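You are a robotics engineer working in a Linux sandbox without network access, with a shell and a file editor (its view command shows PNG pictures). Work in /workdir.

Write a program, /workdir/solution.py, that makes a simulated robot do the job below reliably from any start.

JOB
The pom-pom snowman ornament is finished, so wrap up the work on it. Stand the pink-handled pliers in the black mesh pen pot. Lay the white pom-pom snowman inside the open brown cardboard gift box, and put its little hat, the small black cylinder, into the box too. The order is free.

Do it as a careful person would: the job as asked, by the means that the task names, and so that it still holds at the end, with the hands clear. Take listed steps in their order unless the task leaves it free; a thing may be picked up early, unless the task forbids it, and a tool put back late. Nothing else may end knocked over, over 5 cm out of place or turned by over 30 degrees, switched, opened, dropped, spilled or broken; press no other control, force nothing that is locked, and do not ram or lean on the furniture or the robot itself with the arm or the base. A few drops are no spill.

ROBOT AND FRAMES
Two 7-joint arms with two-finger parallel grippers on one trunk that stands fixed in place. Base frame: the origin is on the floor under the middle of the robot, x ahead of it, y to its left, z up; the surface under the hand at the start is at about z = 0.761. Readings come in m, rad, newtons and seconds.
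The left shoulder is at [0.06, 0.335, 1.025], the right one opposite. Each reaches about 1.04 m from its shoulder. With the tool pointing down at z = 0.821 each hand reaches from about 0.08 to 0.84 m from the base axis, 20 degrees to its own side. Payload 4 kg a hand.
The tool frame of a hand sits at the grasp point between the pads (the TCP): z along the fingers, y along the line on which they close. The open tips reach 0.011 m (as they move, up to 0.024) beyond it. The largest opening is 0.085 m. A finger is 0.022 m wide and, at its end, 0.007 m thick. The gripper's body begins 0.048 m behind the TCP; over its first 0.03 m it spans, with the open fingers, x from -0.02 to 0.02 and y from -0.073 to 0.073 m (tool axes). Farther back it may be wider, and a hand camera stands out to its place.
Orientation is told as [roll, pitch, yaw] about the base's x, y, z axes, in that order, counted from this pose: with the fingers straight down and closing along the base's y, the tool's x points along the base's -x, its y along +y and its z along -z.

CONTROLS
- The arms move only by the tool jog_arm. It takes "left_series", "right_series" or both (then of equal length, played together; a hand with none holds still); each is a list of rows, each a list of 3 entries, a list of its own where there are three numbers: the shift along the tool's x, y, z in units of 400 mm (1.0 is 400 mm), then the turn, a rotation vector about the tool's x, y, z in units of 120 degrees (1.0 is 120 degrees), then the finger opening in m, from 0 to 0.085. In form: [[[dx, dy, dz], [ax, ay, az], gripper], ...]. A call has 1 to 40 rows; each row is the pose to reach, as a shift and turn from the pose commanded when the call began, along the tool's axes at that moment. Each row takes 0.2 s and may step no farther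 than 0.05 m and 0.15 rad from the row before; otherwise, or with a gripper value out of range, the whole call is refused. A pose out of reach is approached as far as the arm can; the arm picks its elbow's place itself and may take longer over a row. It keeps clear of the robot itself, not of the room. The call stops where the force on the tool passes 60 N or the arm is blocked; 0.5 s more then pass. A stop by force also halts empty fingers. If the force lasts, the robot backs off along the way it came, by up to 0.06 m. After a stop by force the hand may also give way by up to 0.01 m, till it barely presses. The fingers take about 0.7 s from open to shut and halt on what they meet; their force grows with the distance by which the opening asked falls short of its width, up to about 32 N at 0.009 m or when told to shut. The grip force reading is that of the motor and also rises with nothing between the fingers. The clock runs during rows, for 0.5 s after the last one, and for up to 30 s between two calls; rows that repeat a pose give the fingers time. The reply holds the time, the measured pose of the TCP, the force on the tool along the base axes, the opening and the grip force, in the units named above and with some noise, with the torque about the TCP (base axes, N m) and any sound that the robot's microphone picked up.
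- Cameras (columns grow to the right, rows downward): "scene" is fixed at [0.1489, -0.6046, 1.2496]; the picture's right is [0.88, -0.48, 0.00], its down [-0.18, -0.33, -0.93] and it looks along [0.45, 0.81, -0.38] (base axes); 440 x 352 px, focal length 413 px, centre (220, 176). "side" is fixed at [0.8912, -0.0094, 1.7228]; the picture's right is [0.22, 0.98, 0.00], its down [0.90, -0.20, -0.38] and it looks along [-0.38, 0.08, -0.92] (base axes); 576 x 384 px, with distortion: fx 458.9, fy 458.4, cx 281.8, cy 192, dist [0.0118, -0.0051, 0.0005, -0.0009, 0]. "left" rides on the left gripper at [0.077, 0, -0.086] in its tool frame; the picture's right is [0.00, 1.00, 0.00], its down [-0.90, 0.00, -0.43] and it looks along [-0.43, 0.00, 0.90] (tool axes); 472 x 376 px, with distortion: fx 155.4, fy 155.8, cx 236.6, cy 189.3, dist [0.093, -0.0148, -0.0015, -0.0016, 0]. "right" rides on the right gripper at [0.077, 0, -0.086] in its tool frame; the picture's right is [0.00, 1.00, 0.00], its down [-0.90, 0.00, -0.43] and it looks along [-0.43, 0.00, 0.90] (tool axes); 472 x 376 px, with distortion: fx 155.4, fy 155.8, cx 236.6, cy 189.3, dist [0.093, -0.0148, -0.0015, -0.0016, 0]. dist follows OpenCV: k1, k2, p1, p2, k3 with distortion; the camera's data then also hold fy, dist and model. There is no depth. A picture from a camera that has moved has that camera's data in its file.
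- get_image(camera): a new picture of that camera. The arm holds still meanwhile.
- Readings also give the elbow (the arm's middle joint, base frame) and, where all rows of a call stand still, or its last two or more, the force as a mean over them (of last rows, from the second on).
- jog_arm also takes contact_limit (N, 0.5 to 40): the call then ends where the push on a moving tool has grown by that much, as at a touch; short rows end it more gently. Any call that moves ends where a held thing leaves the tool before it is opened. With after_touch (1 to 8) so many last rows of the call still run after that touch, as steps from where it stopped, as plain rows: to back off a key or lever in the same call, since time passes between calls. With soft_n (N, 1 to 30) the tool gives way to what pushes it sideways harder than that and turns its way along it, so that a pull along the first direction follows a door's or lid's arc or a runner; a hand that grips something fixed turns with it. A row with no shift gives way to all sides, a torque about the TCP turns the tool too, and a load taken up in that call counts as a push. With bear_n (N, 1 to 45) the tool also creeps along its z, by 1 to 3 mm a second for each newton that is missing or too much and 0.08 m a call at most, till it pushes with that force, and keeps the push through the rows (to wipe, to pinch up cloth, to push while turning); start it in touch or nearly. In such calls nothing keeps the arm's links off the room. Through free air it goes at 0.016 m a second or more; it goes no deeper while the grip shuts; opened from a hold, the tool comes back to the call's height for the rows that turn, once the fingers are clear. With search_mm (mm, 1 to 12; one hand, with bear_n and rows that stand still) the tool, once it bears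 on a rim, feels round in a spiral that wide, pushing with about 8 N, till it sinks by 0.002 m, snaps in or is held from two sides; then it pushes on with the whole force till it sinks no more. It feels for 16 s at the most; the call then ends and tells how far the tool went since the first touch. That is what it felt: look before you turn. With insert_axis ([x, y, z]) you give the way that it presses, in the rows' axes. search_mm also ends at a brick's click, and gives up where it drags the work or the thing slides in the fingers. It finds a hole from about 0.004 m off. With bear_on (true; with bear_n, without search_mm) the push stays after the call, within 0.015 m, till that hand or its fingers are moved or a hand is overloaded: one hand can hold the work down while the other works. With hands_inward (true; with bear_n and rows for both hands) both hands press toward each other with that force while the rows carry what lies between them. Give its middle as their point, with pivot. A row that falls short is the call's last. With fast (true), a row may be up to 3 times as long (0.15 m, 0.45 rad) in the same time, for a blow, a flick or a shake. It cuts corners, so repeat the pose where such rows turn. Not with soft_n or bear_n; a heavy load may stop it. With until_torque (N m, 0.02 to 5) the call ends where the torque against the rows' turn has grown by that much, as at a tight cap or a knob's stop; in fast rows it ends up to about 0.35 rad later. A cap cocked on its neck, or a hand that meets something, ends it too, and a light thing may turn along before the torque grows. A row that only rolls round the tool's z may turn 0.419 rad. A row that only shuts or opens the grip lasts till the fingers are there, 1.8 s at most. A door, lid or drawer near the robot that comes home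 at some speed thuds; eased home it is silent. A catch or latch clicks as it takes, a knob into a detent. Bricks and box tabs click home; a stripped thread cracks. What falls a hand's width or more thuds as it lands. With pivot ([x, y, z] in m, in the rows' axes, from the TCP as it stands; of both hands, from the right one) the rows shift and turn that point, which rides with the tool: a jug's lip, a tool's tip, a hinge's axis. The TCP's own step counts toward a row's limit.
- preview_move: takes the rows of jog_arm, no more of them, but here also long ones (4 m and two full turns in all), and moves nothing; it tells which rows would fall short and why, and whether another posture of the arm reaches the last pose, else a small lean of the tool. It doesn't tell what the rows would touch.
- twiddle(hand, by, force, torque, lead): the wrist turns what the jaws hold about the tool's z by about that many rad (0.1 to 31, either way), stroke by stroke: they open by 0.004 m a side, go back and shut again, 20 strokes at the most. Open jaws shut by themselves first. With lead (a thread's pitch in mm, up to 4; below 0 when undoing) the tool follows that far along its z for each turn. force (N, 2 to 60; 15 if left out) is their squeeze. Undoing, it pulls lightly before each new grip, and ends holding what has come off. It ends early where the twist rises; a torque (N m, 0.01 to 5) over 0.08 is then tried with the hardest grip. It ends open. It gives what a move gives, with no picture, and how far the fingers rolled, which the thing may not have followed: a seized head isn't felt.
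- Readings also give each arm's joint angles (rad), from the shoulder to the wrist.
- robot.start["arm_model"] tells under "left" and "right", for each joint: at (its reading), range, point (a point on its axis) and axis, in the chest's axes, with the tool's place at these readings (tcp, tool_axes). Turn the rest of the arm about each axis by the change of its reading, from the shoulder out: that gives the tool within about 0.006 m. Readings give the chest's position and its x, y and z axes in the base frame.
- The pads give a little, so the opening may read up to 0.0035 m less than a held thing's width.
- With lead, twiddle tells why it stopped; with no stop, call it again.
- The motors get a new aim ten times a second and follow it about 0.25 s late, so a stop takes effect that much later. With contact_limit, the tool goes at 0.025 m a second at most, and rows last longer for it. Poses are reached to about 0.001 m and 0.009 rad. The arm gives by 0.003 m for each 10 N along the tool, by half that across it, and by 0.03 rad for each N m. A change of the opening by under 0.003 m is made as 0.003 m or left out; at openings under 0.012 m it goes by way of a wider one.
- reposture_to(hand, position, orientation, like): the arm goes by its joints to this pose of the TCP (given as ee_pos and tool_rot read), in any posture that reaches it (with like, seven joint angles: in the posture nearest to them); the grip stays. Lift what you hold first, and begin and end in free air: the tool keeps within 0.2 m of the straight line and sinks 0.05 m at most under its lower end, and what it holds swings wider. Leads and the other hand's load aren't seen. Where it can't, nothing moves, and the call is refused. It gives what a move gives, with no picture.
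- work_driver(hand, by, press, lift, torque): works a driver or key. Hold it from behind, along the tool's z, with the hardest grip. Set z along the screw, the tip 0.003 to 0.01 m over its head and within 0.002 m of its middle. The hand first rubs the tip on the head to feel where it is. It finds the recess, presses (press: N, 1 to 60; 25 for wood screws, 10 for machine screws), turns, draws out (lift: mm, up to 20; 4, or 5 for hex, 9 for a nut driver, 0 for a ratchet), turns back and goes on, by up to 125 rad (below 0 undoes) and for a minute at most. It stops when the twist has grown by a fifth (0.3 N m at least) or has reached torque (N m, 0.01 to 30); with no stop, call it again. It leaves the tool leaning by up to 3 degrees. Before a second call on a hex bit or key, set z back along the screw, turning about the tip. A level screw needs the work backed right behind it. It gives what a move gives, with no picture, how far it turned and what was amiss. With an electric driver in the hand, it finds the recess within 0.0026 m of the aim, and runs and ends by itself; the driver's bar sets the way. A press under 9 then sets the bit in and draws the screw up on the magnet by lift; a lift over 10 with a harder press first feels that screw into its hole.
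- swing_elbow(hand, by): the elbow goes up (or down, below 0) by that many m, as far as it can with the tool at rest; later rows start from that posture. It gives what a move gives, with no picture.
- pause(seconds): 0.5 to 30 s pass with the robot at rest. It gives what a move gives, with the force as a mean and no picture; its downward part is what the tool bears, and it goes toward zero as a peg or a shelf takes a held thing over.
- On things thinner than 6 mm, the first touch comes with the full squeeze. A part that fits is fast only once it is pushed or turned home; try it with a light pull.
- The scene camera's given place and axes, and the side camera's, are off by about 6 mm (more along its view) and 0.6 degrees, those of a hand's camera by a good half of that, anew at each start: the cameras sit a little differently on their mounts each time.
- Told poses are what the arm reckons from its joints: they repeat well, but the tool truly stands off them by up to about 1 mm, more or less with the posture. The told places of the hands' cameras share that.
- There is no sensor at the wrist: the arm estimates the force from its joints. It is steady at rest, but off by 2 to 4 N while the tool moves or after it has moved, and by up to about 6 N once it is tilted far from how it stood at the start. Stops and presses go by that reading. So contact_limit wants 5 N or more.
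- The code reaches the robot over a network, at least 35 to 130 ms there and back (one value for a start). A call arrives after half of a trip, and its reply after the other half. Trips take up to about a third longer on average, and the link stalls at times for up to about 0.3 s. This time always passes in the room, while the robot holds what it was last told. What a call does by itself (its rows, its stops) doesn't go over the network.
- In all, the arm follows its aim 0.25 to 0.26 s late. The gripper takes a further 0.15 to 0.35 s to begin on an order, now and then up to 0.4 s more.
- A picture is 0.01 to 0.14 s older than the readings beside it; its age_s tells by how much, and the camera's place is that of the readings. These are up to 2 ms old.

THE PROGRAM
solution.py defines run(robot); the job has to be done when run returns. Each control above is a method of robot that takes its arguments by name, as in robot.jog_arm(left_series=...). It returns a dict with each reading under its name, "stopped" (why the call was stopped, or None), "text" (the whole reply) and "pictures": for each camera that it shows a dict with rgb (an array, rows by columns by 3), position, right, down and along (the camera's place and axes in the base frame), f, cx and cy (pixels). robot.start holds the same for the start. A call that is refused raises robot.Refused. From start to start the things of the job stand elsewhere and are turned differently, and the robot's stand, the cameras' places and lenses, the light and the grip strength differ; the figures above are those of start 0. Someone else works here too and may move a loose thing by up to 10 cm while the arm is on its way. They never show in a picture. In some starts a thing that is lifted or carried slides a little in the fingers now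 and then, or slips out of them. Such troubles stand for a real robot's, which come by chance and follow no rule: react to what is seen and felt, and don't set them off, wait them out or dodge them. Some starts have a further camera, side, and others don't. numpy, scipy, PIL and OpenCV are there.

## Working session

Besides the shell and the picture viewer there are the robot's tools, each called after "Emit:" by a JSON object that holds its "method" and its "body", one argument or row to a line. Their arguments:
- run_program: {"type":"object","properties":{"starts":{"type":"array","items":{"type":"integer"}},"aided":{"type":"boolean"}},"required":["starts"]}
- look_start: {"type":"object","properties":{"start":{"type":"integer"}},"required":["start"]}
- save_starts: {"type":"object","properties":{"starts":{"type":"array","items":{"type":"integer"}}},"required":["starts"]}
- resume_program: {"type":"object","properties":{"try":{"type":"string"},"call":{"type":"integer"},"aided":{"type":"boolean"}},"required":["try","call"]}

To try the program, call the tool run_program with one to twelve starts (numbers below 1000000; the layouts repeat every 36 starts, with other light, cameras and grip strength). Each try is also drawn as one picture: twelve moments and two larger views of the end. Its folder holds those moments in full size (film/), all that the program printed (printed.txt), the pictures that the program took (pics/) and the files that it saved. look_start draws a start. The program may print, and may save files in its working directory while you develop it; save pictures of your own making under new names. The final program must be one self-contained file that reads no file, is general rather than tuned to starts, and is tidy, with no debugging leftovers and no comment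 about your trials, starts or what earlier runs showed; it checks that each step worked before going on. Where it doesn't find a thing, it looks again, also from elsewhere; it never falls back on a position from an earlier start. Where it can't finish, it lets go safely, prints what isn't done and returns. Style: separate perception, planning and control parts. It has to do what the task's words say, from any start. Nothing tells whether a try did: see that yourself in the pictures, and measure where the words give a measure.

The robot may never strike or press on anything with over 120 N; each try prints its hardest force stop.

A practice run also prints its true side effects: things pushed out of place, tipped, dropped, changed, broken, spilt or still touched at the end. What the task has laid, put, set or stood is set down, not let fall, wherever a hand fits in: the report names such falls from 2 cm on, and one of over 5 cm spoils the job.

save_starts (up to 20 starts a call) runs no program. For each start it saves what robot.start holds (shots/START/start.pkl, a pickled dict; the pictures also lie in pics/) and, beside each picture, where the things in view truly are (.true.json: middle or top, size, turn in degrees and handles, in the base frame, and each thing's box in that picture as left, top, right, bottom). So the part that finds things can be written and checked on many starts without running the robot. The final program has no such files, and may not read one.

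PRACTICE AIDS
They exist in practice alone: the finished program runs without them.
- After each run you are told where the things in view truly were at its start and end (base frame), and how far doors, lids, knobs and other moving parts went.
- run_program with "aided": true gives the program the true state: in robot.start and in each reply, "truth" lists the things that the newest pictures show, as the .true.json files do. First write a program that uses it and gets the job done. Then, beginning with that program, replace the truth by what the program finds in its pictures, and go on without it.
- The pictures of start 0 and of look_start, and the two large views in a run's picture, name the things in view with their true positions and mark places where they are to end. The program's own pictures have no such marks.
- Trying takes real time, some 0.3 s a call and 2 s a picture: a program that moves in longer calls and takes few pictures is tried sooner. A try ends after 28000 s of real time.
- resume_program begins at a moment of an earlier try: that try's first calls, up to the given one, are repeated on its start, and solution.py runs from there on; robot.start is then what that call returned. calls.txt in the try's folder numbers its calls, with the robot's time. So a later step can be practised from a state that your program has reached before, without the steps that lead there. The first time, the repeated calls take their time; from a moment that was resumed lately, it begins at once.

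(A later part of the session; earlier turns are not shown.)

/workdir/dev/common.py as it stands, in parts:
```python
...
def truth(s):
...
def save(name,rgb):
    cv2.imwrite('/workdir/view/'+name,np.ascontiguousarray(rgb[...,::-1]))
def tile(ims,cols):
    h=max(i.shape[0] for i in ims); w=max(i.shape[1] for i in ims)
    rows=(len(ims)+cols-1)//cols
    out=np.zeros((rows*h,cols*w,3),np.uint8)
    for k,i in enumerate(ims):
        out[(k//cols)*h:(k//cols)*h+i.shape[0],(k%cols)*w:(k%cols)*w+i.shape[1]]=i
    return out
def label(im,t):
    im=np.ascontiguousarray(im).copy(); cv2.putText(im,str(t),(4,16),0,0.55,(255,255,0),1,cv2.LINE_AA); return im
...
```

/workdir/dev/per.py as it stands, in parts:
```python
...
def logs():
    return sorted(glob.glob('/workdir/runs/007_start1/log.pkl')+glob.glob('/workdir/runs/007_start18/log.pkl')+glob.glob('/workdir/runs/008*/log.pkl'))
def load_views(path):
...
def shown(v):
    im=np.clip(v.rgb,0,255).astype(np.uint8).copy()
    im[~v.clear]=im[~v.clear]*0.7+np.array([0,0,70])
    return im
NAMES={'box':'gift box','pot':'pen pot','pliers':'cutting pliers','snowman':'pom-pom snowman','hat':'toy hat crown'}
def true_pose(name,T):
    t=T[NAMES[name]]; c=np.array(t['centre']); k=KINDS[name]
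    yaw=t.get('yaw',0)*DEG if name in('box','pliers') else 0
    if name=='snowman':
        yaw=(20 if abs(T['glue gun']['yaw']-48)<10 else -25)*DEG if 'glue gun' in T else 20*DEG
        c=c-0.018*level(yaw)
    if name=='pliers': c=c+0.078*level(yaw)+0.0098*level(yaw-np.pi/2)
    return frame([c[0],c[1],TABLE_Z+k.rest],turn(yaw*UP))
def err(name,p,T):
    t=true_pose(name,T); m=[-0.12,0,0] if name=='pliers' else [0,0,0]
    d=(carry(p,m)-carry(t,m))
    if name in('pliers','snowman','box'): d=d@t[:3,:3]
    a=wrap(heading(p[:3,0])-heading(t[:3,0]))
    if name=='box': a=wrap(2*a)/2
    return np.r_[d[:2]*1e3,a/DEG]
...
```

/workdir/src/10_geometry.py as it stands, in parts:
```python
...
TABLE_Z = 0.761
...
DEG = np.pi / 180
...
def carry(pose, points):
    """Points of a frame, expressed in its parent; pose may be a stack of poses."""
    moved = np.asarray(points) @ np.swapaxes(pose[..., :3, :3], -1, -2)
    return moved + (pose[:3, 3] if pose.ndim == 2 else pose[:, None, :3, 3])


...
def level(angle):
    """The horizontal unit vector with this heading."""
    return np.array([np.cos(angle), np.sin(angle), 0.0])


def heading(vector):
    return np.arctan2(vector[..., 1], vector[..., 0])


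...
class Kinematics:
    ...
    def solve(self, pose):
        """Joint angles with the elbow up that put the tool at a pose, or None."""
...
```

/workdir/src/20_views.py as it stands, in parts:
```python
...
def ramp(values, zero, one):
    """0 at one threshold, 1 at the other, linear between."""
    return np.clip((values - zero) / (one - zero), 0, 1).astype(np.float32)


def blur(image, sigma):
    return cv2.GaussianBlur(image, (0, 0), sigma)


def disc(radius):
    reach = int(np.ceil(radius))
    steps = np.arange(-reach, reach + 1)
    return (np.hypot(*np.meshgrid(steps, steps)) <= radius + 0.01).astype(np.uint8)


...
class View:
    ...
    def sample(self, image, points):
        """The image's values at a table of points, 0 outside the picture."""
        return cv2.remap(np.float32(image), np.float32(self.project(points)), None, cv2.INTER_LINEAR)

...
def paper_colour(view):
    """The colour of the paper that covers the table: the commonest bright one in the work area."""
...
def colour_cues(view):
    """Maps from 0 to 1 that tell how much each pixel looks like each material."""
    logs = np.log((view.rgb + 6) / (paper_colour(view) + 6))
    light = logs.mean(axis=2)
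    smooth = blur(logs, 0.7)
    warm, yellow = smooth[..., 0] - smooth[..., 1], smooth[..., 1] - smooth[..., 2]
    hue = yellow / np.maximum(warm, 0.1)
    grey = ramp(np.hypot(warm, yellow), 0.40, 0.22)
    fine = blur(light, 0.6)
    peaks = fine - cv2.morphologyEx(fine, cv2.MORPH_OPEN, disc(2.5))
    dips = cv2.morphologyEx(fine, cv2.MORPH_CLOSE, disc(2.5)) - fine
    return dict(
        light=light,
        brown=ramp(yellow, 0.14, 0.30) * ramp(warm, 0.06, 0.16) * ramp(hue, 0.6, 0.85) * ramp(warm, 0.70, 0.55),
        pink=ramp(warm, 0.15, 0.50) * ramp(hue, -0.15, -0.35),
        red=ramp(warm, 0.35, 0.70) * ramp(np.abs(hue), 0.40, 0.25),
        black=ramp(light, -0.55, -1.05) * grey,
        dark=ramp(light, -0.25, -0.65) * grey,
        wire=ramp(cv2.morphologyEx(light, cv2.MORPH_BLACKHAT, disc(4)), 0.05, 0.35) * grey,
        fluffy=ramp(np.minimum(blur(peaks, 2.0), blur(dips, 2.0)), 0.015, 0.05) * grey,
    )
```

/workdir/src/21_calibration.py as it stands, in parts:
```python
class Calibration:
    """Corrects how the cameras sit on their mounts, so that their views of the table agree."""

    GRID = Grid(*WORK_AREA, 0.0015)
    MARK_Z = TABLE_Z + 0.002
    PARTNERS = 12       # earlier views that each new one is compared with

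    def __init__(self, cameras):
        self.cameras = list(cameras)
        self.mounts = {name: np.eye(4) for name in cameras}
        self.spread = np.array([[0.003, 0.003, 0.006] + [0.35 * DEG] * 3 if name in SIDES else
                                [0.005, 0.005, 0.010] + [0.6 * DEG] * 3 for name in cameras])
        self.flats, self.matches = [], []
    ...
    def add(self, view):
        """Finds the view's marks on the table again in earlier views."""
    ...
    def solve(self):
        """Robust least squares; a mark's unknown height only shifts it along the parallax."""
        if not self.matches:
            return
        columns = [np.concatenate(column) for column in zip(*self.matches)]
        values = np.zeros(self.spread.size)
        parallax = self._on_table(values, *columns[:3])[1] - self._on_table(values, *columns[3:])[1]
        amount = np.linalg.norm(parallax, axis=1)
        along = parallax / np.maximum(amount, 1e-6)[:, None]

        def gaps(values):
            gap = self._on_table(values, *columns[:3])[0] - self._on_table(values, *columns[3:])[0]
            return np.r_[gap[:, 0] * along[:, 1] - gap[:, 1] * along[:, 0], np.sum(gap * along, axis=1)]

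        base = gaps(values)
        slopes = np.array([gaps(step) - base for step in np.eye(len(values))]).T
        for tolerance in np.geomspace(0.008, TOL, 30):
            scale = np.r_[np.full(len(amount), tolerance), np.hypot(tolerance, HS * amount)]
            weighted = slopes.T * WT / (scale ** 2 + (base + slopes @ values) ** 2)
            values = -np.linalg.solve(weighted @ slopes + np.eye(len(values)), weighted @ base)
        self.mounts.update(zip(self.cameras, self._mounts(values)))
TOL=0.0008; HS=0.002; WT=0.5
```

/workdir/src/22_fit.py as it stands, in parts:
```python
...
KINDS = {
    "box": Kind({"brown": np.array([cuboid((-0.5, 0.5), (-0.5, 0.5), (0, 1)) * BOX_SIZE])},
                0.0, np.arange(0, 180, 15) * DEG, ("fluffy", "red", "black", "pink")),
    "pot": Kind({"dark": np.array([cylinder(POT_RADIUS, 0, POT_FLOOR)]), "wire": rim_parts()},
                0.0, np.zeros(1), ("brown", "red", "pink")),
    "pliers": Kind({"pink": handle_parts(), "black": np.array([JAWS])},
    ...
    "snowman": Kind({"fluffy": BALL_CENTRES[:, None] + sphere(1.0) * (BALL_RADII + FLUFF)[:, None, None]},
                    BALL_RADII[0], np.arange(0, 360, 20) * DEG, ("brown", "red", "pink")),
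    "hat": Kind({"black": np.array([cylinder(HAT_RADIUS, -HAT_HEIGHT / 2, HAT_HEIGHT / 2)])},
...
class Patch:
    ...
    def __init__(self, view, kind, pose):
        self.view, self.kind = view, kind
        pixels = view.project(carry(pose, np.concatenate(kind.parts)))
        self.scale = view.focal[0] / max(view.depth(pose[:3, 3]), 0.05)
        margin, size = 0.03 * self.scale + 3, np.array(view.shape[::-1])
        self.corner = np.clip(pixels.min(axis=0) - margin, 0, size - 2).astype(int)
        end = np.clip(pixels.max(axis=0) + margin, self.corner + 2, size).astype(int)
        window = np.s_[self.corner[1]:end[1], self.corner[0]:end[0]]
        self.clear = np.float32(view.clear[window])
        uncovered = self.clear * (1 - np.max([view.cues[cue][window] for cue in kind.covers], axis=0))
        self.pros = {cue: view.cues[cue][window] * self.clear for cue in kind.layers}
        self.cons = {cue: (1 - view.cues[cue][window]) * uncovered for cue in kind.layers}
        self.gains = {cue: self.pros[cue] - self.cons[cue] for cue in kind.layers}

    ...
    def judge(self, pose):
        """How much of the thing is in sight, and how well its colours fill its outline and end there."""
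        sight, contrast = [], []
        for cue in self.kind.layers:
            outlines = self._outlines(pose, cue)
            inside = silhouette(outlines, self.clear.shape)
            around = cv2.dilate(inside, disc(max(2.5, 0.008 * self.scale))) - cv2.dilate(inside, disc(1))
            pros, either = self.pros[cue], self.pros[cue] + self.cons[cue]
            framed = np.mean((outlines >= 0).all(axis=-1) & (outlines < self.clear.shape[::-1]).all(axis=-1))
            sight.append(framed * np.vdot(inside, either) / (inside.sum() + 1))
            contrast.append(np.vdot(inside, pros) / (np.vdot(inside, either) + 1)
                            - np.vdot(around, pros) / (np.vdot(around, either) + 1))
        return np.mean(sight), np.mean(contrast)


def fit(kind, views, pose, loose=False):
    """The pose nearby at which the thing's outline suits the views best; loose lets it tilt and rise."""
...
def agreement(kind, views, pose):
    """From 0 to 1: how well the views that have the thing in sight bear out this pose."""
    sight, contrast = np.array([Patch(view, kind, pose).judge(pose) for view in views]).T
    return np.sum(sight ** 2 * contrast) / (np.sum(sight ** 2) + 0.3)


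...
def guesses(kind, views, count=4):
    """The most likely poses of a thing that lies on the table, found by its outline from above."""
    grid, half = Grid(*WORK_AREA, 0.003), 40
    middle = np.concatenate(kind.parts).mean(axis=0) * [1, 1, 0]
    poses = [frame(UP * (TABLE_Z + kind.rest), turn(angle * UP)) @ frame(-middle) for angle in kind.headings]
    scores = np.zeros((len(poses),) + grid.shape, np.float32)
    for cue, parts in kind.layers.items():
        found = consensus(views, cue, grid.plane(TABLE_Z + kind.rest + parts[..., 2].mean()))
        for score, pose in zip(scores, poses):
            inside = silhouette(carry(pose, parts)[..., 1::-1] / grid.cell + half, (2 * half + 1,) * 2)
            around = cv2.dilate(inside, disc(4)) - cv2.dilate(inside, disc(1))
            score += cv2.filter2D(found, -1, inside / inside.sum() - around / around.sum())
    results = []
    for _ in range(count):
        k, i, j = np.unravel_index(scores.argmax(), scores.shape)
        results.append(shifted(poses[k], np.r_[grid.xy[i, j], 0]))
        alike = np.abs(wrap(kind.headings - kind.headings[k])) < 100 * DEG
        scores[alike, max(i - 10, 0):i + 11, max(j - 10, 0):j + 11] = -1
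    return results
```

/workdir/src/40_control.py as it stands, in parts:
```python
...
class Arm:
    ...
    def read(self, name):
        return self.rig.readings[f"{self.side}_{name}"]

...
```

View /workdir/view/a.png

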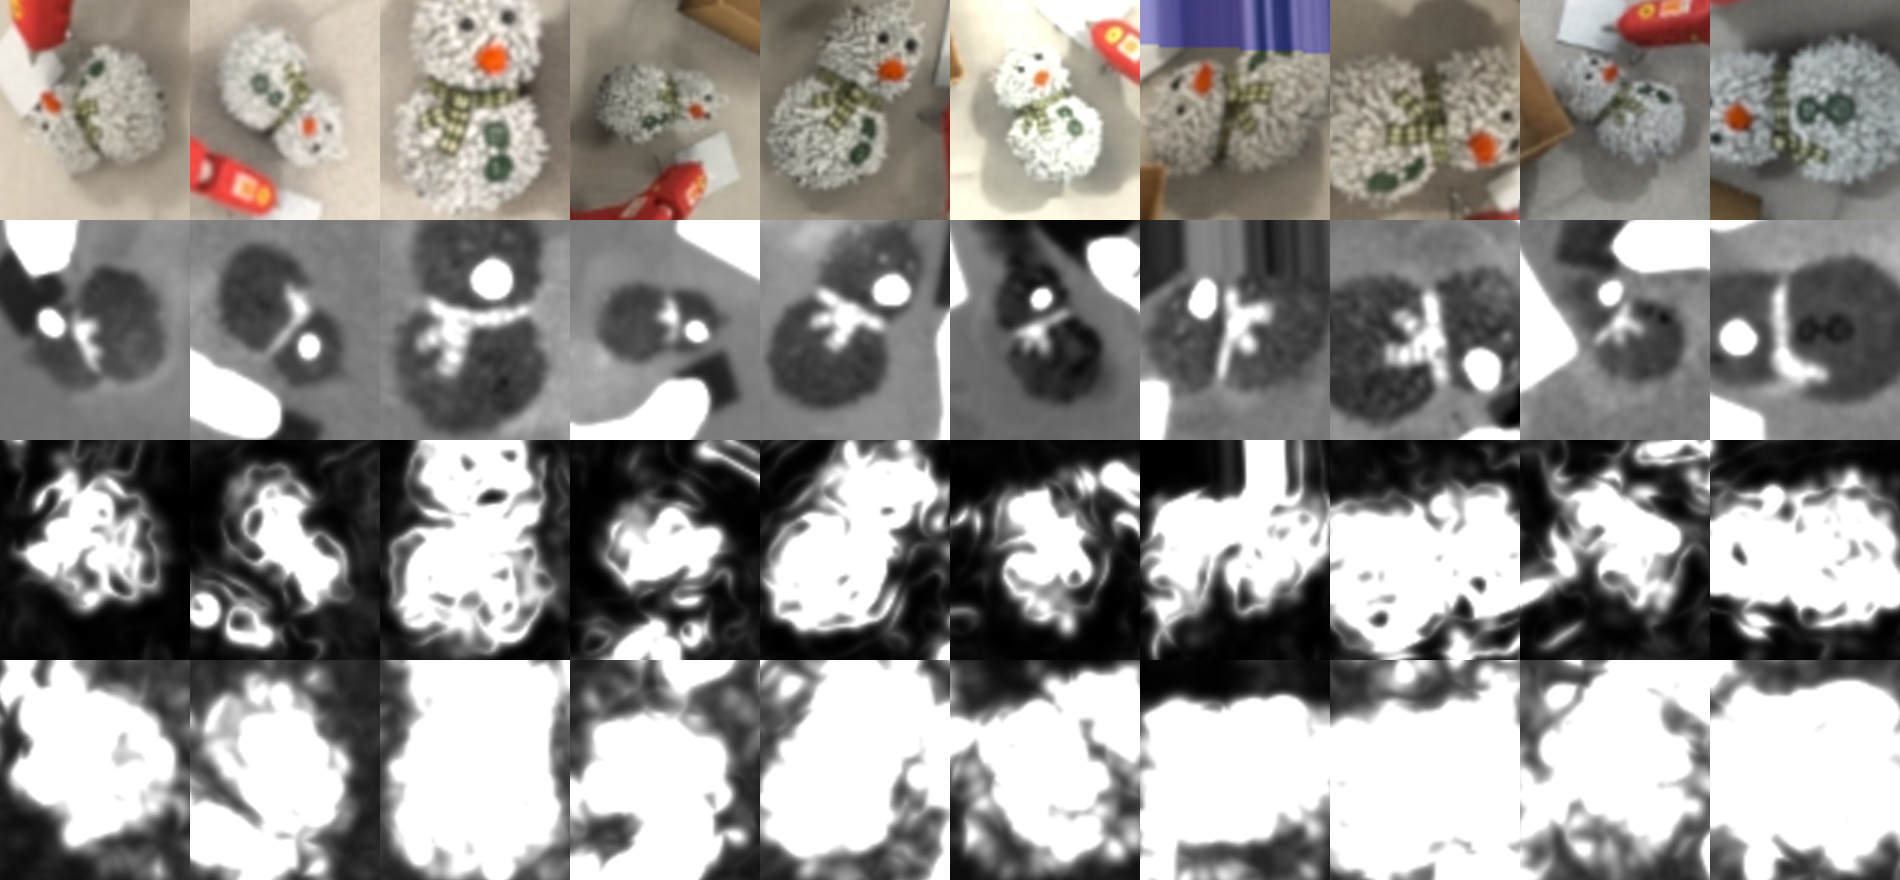

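```bash
cd /workdir && python3 - <<'E'
s=open('/workdir/src/20_views.py').read()
s=s.replace("""        fluffy=ramp(np.minimum(blur(peaks, 2.0), blur(dips, 2.0)), 0.015, 0.05) * grey,
""","""        fluffy=ramp(tint, -0.015, -0.045) * ramp(speckle, 0.004, 0.012) * ramp(blur(light, 2.0), -1.1, -0.8) * grey,
        gaudy=ramp(tint, 0.05, 0.10),
""")
s=s.replace("""    return dict(
        light=light,""","""    speckle = np.minimum(blur(peaks, 2.0), blur(dips, 2.0))
    tint = blur(warm + yellow, 0.8)
    return dict(
        light=light,""")
s=s.replace("disc(2.5))\n    dips = cv2.morphologyEx(fine, cv2.MORPH_CLOSE, disc(2.5))","disc(3.5))\n    dips = cv2.morphologyEx(fine, cv2.MORPH_CLOSE, disc(3.5))")
s=s.replace("brown=ramp(yellow, 0.14, 0.30) * ramp(warm, 0.06, 0.16) * ramp(hue, 0.6, 0.85) * ramp(warm, 0.70, 0.55),",
"brown=np.minimum(ramp(yellow, 0.08, 0.22), ramp(warm, 0.03, 0.11)) * ramp(hue, 0.6, 0.85) * ramp(warm, 0.70, 0.55),")
open('/workdir/src/20_views.py','w').write(s)
s=open('/workdir/src/22_fit.py').read()
s=s.replace('''np.arange(0, 360, 20) * DEG, ("brown", "red", "pink")),''','''np.arange(0, 360, 20) * DEG, ("gaudy",)),''')
s=s.replace("self.gains = {cue: self.pros[cue] - self.cons[cue] for cue in kind.layers}","self.gains = {cue: blur(self.pros[cue] - self.cons[cue], 1.2) for cue in kind.layers}")
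s=s.replace("return np.mean(sight), np.mean(contrast)","return sight[0], contrast[0] * (1 + contrast[-1]) / 2 if len(contrast) > 1 else contrast[0]")
s=s.replace("< 100 * DEG","< 60 * DEG")
open('/workdir/src/22_fit.py','w').write(s)
E
cat > dev/evalfind.py <<'E'
exec(open('/workdir/dev/per.py').read())
from multiprocessing import Pool
cv2.setNumThreads(1)
def one(path):
    views,cal,T=load_views(path)
    sv=[v for v in views if v.tag in('start','survey')]
    for v in sv: cal.add(v)
    cal.solve(); out={}
    for name,kind in KINDS.items():
        ps=[fit(kind,sv,g) for g in guesses(kind,sv,4)]
        ag=np.array([agreement(kind,sv,p) for p in ps]); k=int(np.argmax(ag))
        es=np.array([err(name,p,T) for p in ps]); ok=(np.hypot(es[:,0],es[:,1])<15)&(abs(es[:,2])<25)
        out[name]=[es[k],ag[ok].max() if ok.any() else -1,ag[~ok].max() if (~ok).any() else 0,ps[k]]
    for i,v in enumerate(views):
        if i<len(sv): continue
        cal.add(v)
        for name,kind in KINDS.items():
            if v.tag==NAMES[name]+('0' if name=='pot' else '1'):
                cal.solve(); p=true_pose(name,T) if out[name][1]<out[name][2] else out[name][3]
                out[name]+=[err(name,fit(kind,views[:i+1],p),v.truth),err(name,fit(kind,views[i-1:i+1],p),v.truth),err(name,fit(kind,views[i:i+1],p),v.truth),agreement(kind,views[i:i+1],p)]
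    return out
if __name__=='__main__':
    R=Pool(2).map(one,logs())
    for name in KINDS:
        print(name,'true',' '.join('%.2f'%r[name][1] for r in R),'| false',' '.join('%.2f'%r[name][2] for r in R),'| last',' '.join('%.2f'%r[name][7] for r in R))
        for k,l in ((0,'survey'),(4,'all'),(5,'two'),(6,'one')):
            E=np.array([r[name][k] for r in R]); print('    ',l,'mean',E.mean(0),'sd',E.std(0),'max',abs(E).max(0))
E
python3 dev/evalfind.py
```

```text
box true 0.87 0.86 0.82 0.86 0.90 0.88 0.88 0.89 0.87 0.90 0.89 0.90 | false 0.00 0.00 0.00 0.00 0.00 0.00 0.00 0.00 0.00 0.00 0.00 0.47 | last 0.55 0.48 0.66 0.64 0.65 0.61 0.61 0.59 0.64 0.64 0.58 0.65
     survey mean [-0.1  0.3  0. ] sd [1.4 1.3 0.9] max [2.7 2.6 1.6]
     all mean [-0.1  0.6  0.2] sd [1.3 1.2 0.3] max [2.4 2.4 0.8]
     two mean [-0.1  0.5  0.2] sd [1.3 1.2 0.2] max [2.1 3.  0.5]
     one mean [0.1 0.6 0.2] sd [1.2 1.5 0.4] max [1.9 2.9 0.8]
pot true 0.41 0.36 0.51 0.51 0.50 0.47 0.47 0.42 0.42 0.49 0.49 0.53 | false 0.23 0.16 0.19 0.23 0.16 0.21 0.21 0.17 0.17 0.20 0.21 0.16 | last 0.32 0.35 0.34 0.39 0.30 0.32 0.44 0.38 0.32 0.45 0.44 0.43
     survey mean [-1.3 -0.3  0. ] sd [1.1 2.3 0. ] max [3.6 4.5 0. ]
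     all mean [-1.1  0.3  0. ] sd [0.8 1.6 0. ] max [2.6 2.7 0. ]
     two mean [-1.   0.7  0. ] sd [0.8 1.3 0. ] max [2.4 2.8 0. ]
     one mean [-0.6  0.5  0. ] sd [1.1 1.2 0. ] max [2.4 2.8 0. ]
pliers true 0.48 0.42 0.42 0.40 0.42 0.49 0.43 0.48 -1.00 0.49 0.46 0.48 | false 0.00 0.00 0.26 0.00 0.00 0.00 0.23 0.05 0.00 0.07 0.07 0.10 | last 0.32 0.28 0.54 0.36 0.39 0.49 0.50 0.61 0.61 0.60 0.53 0.49
     survey mean [-17.3 -16.4  -0.9] sd [60.4 57.5  2.9] max [217.6 207.1  10.1]
     all mean [0.7 0.5 0. ] sd [1.4 1.  0.3] max [3.4 2.  0.6]
     two mean [ 0.5  0.5 -0. ] sd [1.4 1.1 0.5] max [3.4 2.9 1.4]
     one mean [ 0.5  0.6 -0.1] sd [1.4 1.1 0.5] max [3.3 3.1 1.2]
snowman true 0.54 0.54 0.53 0.56 0.56 0.52 0.55 0.61 -1.00 0.65 0.61 0.59 | false 0.38 0.22 0.40 0.43 0.44 0.41 0.35 0.18 0.54 0.51 0.42 0.30 | last 0.48 0.45 0.50 0.57 0.50 0.52 0.43 0.44 0.41 0.50 0.54 0.48
     survey mean [60.5 77.1  0.4] sd [194.4 257.5   2.8] max [705.2 931.3   7. ]
     all mean [ 1. -1.  1.] sd [1.3 1.1 2. ] max [3.9 3.2 3.8]
     two mean [ 1.1 -0.9  1.8] sd [1.9 0.9 3.2] max [3.9 2.2 6.8]
     one mean [ 1.2 -0.8  2.3] sd [2.  1.  2.7] max [4.2 2.6 6.3]
hat true 0.49 0.48 0.47 0.50 0.45 0.61 0.48 0.55 0.51 0.53 0.55 0.56 | false 0.32 0.35 0.44 0.46 0.49 0.34 0.29 0.37 0.26 0.52 0.46 0.33 | last 0.53 0.51 0.56 0.50 0.31 0.56 0.51 0.51 0.54 0.53 0.56 0.56
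     survey mean [47.8 37.4  0. ] sd [155.5 123.2   0. ] max [563.4 446.    0. ]
     all mean [0.1 0.1 0. ] sd [1.3 1.9 0. ] max [2.3 3.7 0. ]
     two mean [ 0.1 -0.4  0. ] sd [1.6 2.3 0. ] max [3.8 5.8 0. ]
     one mean [ 0.3 -0.3  0. ] sd [1.2 1.9 0. ] max [2.5 3.5 0. ]
```

```bash
cd /workdir && cat > /tmp/a.py <<'E'
exec(open('/workdir/dev/per.py').read())
from multiprocessing import Pool
cv2.setNumThreads(1)
P=[(0.0008,0.002,0.5,0.002),(0.0005,0.002,0.5,0.002),(0.0008,0.006,0.5,0.004),(0.0008,0.02,0.5,0.004),(0.0008,0.002,0.1,0.002),(0.0008,0.001,0.5,0.0005),(0.0004,0.0005,0.5,0.0005),(0.0015,0.004,0.3,0.003),(0.0008,0.002,0.0001,0.002)]
def one(path):
    global TOL,HS,WT
    views,cal,T=load_views(path); out=[[] for _ in P]
    for i,v in enumerate(views):
        cal.MARK_Z=TABLE_Z+0.002; TOL,HS,WT=P[0][:3]
        cal.add(v)
        for name in ('box','hat','pot','pliers'):
            if v.tag==NAMES[name]+('0' if name=='pot' else '1') and v.truth[NAMES[name]].get('tilt',0)<2:
                for o,p in zip(out,P):
                    TOL,HS,WT=p[:3]; cal.MARK_Z=TABLE_Z+p[3]; cal.solve()
                    o.append(err(name,fit(KINDS[name],views[i-1:i+1],true_pose(name,v.truth)),v.truth)[:2])
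                cal.MARK_Z=TABLE_Z+0.002; TOL,HS,WT=P[0][:3]; cal.solve()
    return np.array(out)
if __name__=='__main__':
    R=np.concatenate(Pool(2).map(one,logs()),axis=1); d=np.linalg.norm(R,axis=2)
    for p,x in zip(P,d): print(p,len(x),'rms %.2f max %.2f'%(np.sqrt((x**2).mean()),x.max()))
E
python3 /tmp/a.py
```

```text
(0.0008, 0.002, 0.5, 0.002) 40 rms 1.96 max 3.33
(0.0005, 0.002, 0.5, 0.002) 40 rms 1.95 max 3.36
(0.0008, 0.006, 0.5, 0.004) 40 rms 1.84 max 3.47
(0.0008, 0.02, 0.5, 0.004) 40 rms 1.88 max 3.38
(0.0008, 0.002, 0.1, 0.002) 40 rms 1.87 max 3.47
(0.0008, 0.001, 0.5, 0.0005) 40 rms 2.05 max 3.46
(0.0004, 0.0005, 0.5, 0.0005) 40 rms 2.05 max 3.64
(0.0015, 0.004, 0.3, 0.003) 40 rms 1.87 max 3.37
(0.0008, 0.002, 0.0001, 0.002) 40 rms 4.55 max 7.42
```

```bash
cd /workdir && python3 - <<'E'
s=open('/workdir/src/21_calibration.py').read()
s=s.replace("TOL=0.0008; HS=0.002; WT=0.5\n","").replace("0.008, TOL, 30","0.008, 0.001, 30").replace("HS * amount","0.005 * amount").replace("slopes.T * WT /","0.2 * slopes.T /").replace("TABLE_Z + 0.002","TABLE_Z + 0.004")
open('/workdir/src/21_calibration.py','w').write(s)
E
cat > /tmp/a.py <<'E'
exec(open('/workdir/dev/per.py').read())
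ims=[]
for path in ('007_start1','008_start50','008_start22','008_start33','008_start35','008_start70'):
    views,cal,T=load_views(f'runs/{path}/log.pkl')
    for v in views: cal.add(v)
    cal.solve(); k=KINDS['pliers']
    p=fit(k,views,true_pose('pliers',T)); p=fit(k,views,p,True)
    print(path,'z tip/mid/end',(carry(p,[[0,0,0],[-.12,0.022,0],[-.12,-0.022,0],[-.15,0,0]])[:,2]-TABLE_Z)*1e3,'tilt',np.arccos(p[2,2])/DEG,T['cutting pliers']['tilt'])
    v=[v for v in views if v.tag=='cutting pliers1'][0]
    a=np.arange(-0.20,0.04,0.0004); b=np.arange(0.08,-0.08,-0.0004); h=heading(p[:3,0])
    X=np.r_[p[:2,3],0.766]+a[None,:,None]*level(h)+b[:,None,None]*level(h+np.pi/2)
    im=np.uint8(v.sample(shown(v),X).clip(0,255))
    for s in (0.124,):
        for sg in (1,-1):
            cv2.rectangle(im,(int((0.2-s-0.011)/0.0004),int((0.08-sg*0.027)/0.0004)),(int((0.2-s+0.011)/0.0004),int((0.08-sg*0.042)/0.0004)),(0,0,255),1)
    ims.append(label(im,path))
save('a.png',tile(ims,3))
E
python3 /tmp/a.py
```

```text
007_start1 z tip/mid/end [ 3.1 14.1  9.1 13.7] tilt 7.627174457850752 7
008_start50 z tip/mid/end [ 2.7  6.5 13.4 11.8] tilt 9.634046276602797 9
008_start22 z tip/mid/end [ 0.8 10.1  8.4 11.3] tilt 4.6176863356363125 3
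008_start33 z tip/mid/end [1.  6.8 4.3 6.7] tilt 3.9468439405897855 6
008_start35 z tip/mid/end [3.3 6.8 8.1 8.5] tilt 2.5612394193404233 3
008_start70 z tip/mid/end [5.3 3.1 4.8 3.6] tilt 2.3053512148943325 0
```

View /workdir/view/a.png

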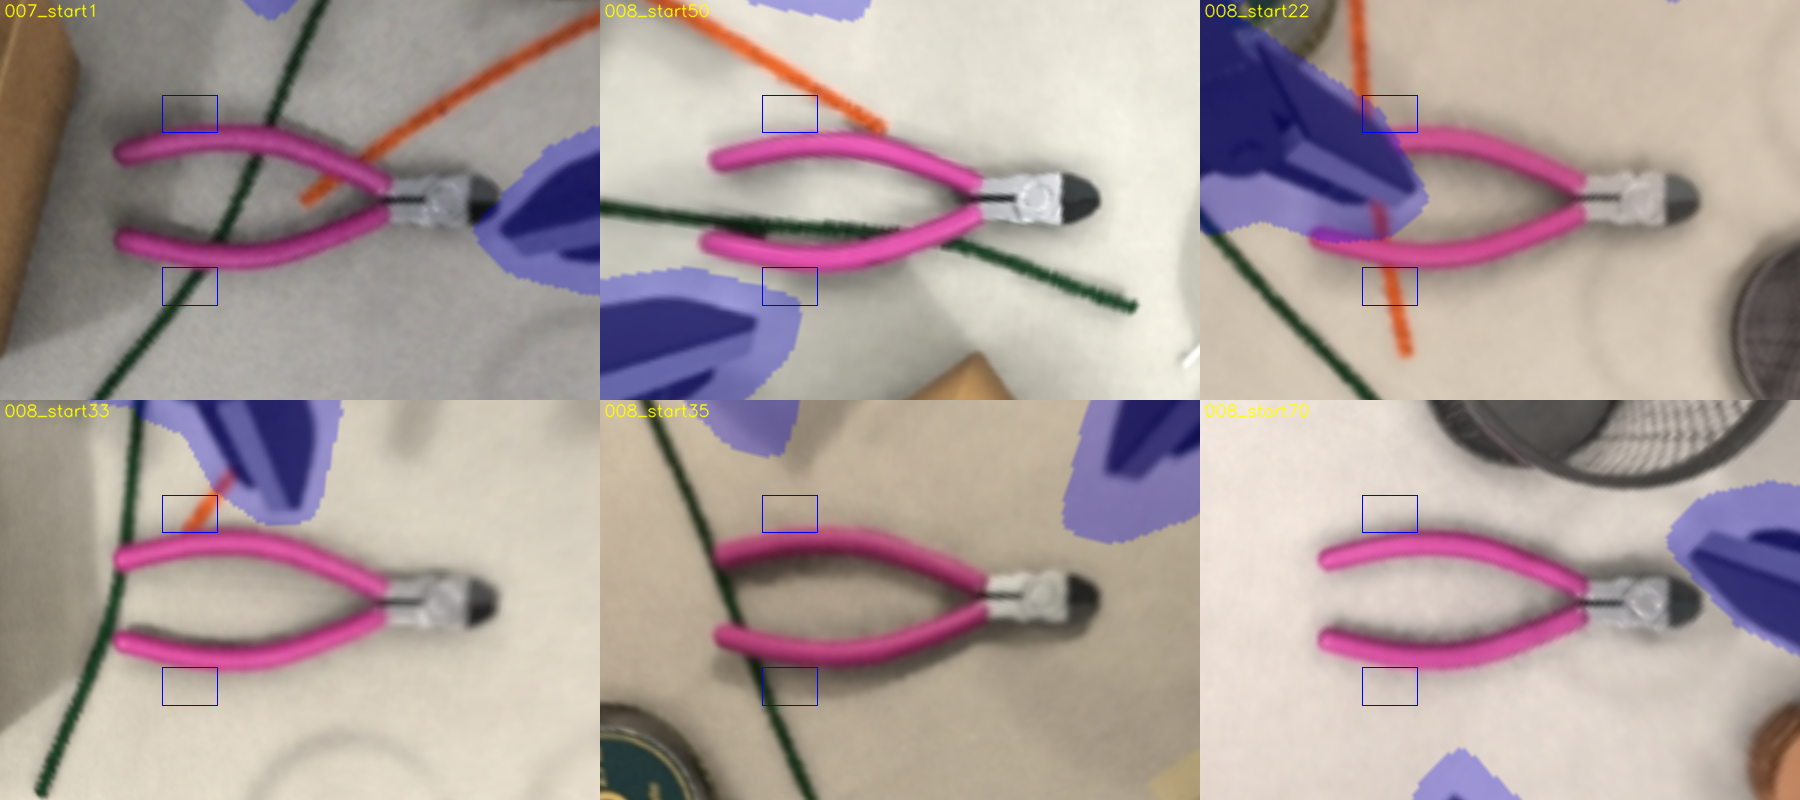

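```bash
cd /workdir && cat > /tmp/a.py <<'E'
exec(open('/workdir/dev/per.py').read())
np.set_printoptions(precision=0)
for path in logs()[:7]:
    views,cal,T=load_views(path)
    for cam in ('left','right'):
        C=np.array([paper_colour(v) for v in views if v.name==cam])
        print(path[14:-8],cam,'R/B',(100*np.log(C[:,0]/C[:,2])),'lum',C.mean(1))
E
python3 /tmp/a.py
```

```text
007_start1 left R/B [4. 5. 5. 5. 6. 6. 5.] lum [157. 157. 159. 158. 156. 152. 155.]
007_start1 right R/B [3. 3. 4. 3. 3. 4. 3. 3. 4. 3.] lum [182. 168. 172. 171. 156. 149. 163. 148. 166. 178.]
007_start18 left R/B [16. -2. -2. -2. -2. -1.] lum [244. 190. 183. 210. 176. 183.]
007_start18 right R/B [11. 12. 12. 13. 12. 12. 12. 12. 13. 14. 14.] lum [208. 194. 177. 166. 183. 162. 171. 152. 186. 168. 162.]
008_start13 left R/B [6. 5. 6. 6. 5. 6. 6. 6. 5. 5. 5. 6. 6.] lum [172. 170. 172. 182. 168. 175. 171. 192. 174. 175. 155. 161. 189.]
008_start13 right R/B [ 7. 11.] lum [181. 245.]
008_start22 left R/B [11. 17. 17. 16. 17. 17. 18.] lum [246. 181. 169. 210. 187. 189. 169.]
008_start22 right R/B [13. 14. 15. 14. 15. 14. 14. 15. 15. 16.] lum [238. 200. 172. 217. 204. 200. 210. 198. 182. 184.]
008_start33 left R/B [4. 4. 4. 3.] lum [181. 181. 177. 175.]
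008_start33 right R/B [12. 13. 13. 13. 12. 12. 12. 12. 11. 13. 14. 15. 13.] lum [165. 161. 153. 165. 162. 169. 162. 172. 163. 173. 169. 183. 140.]
008_start35 left R/B [21. 20. 21. 20. 21. 22. 20. 22. 22. 22. 20. 21. 18.] lum [210. 176. 158. 163. 159. 165. 195. 188. 175. 182. 200. 184. 213.]
008_start35 right R/B [ 8. 12.] lum [209. 249.]
008_start40 left R/B [8. 8. 9. 9. 8. 9.] lum [227. 192. 181. 205. 187. 190.]
008_start40 right R/B [11. 12. 13. 13. 13. 13. 13. 12. 12. 12. 13.] lum [204. 197. 167. 185. 157. 166. 195. 180. 189. 185. 158.]
```

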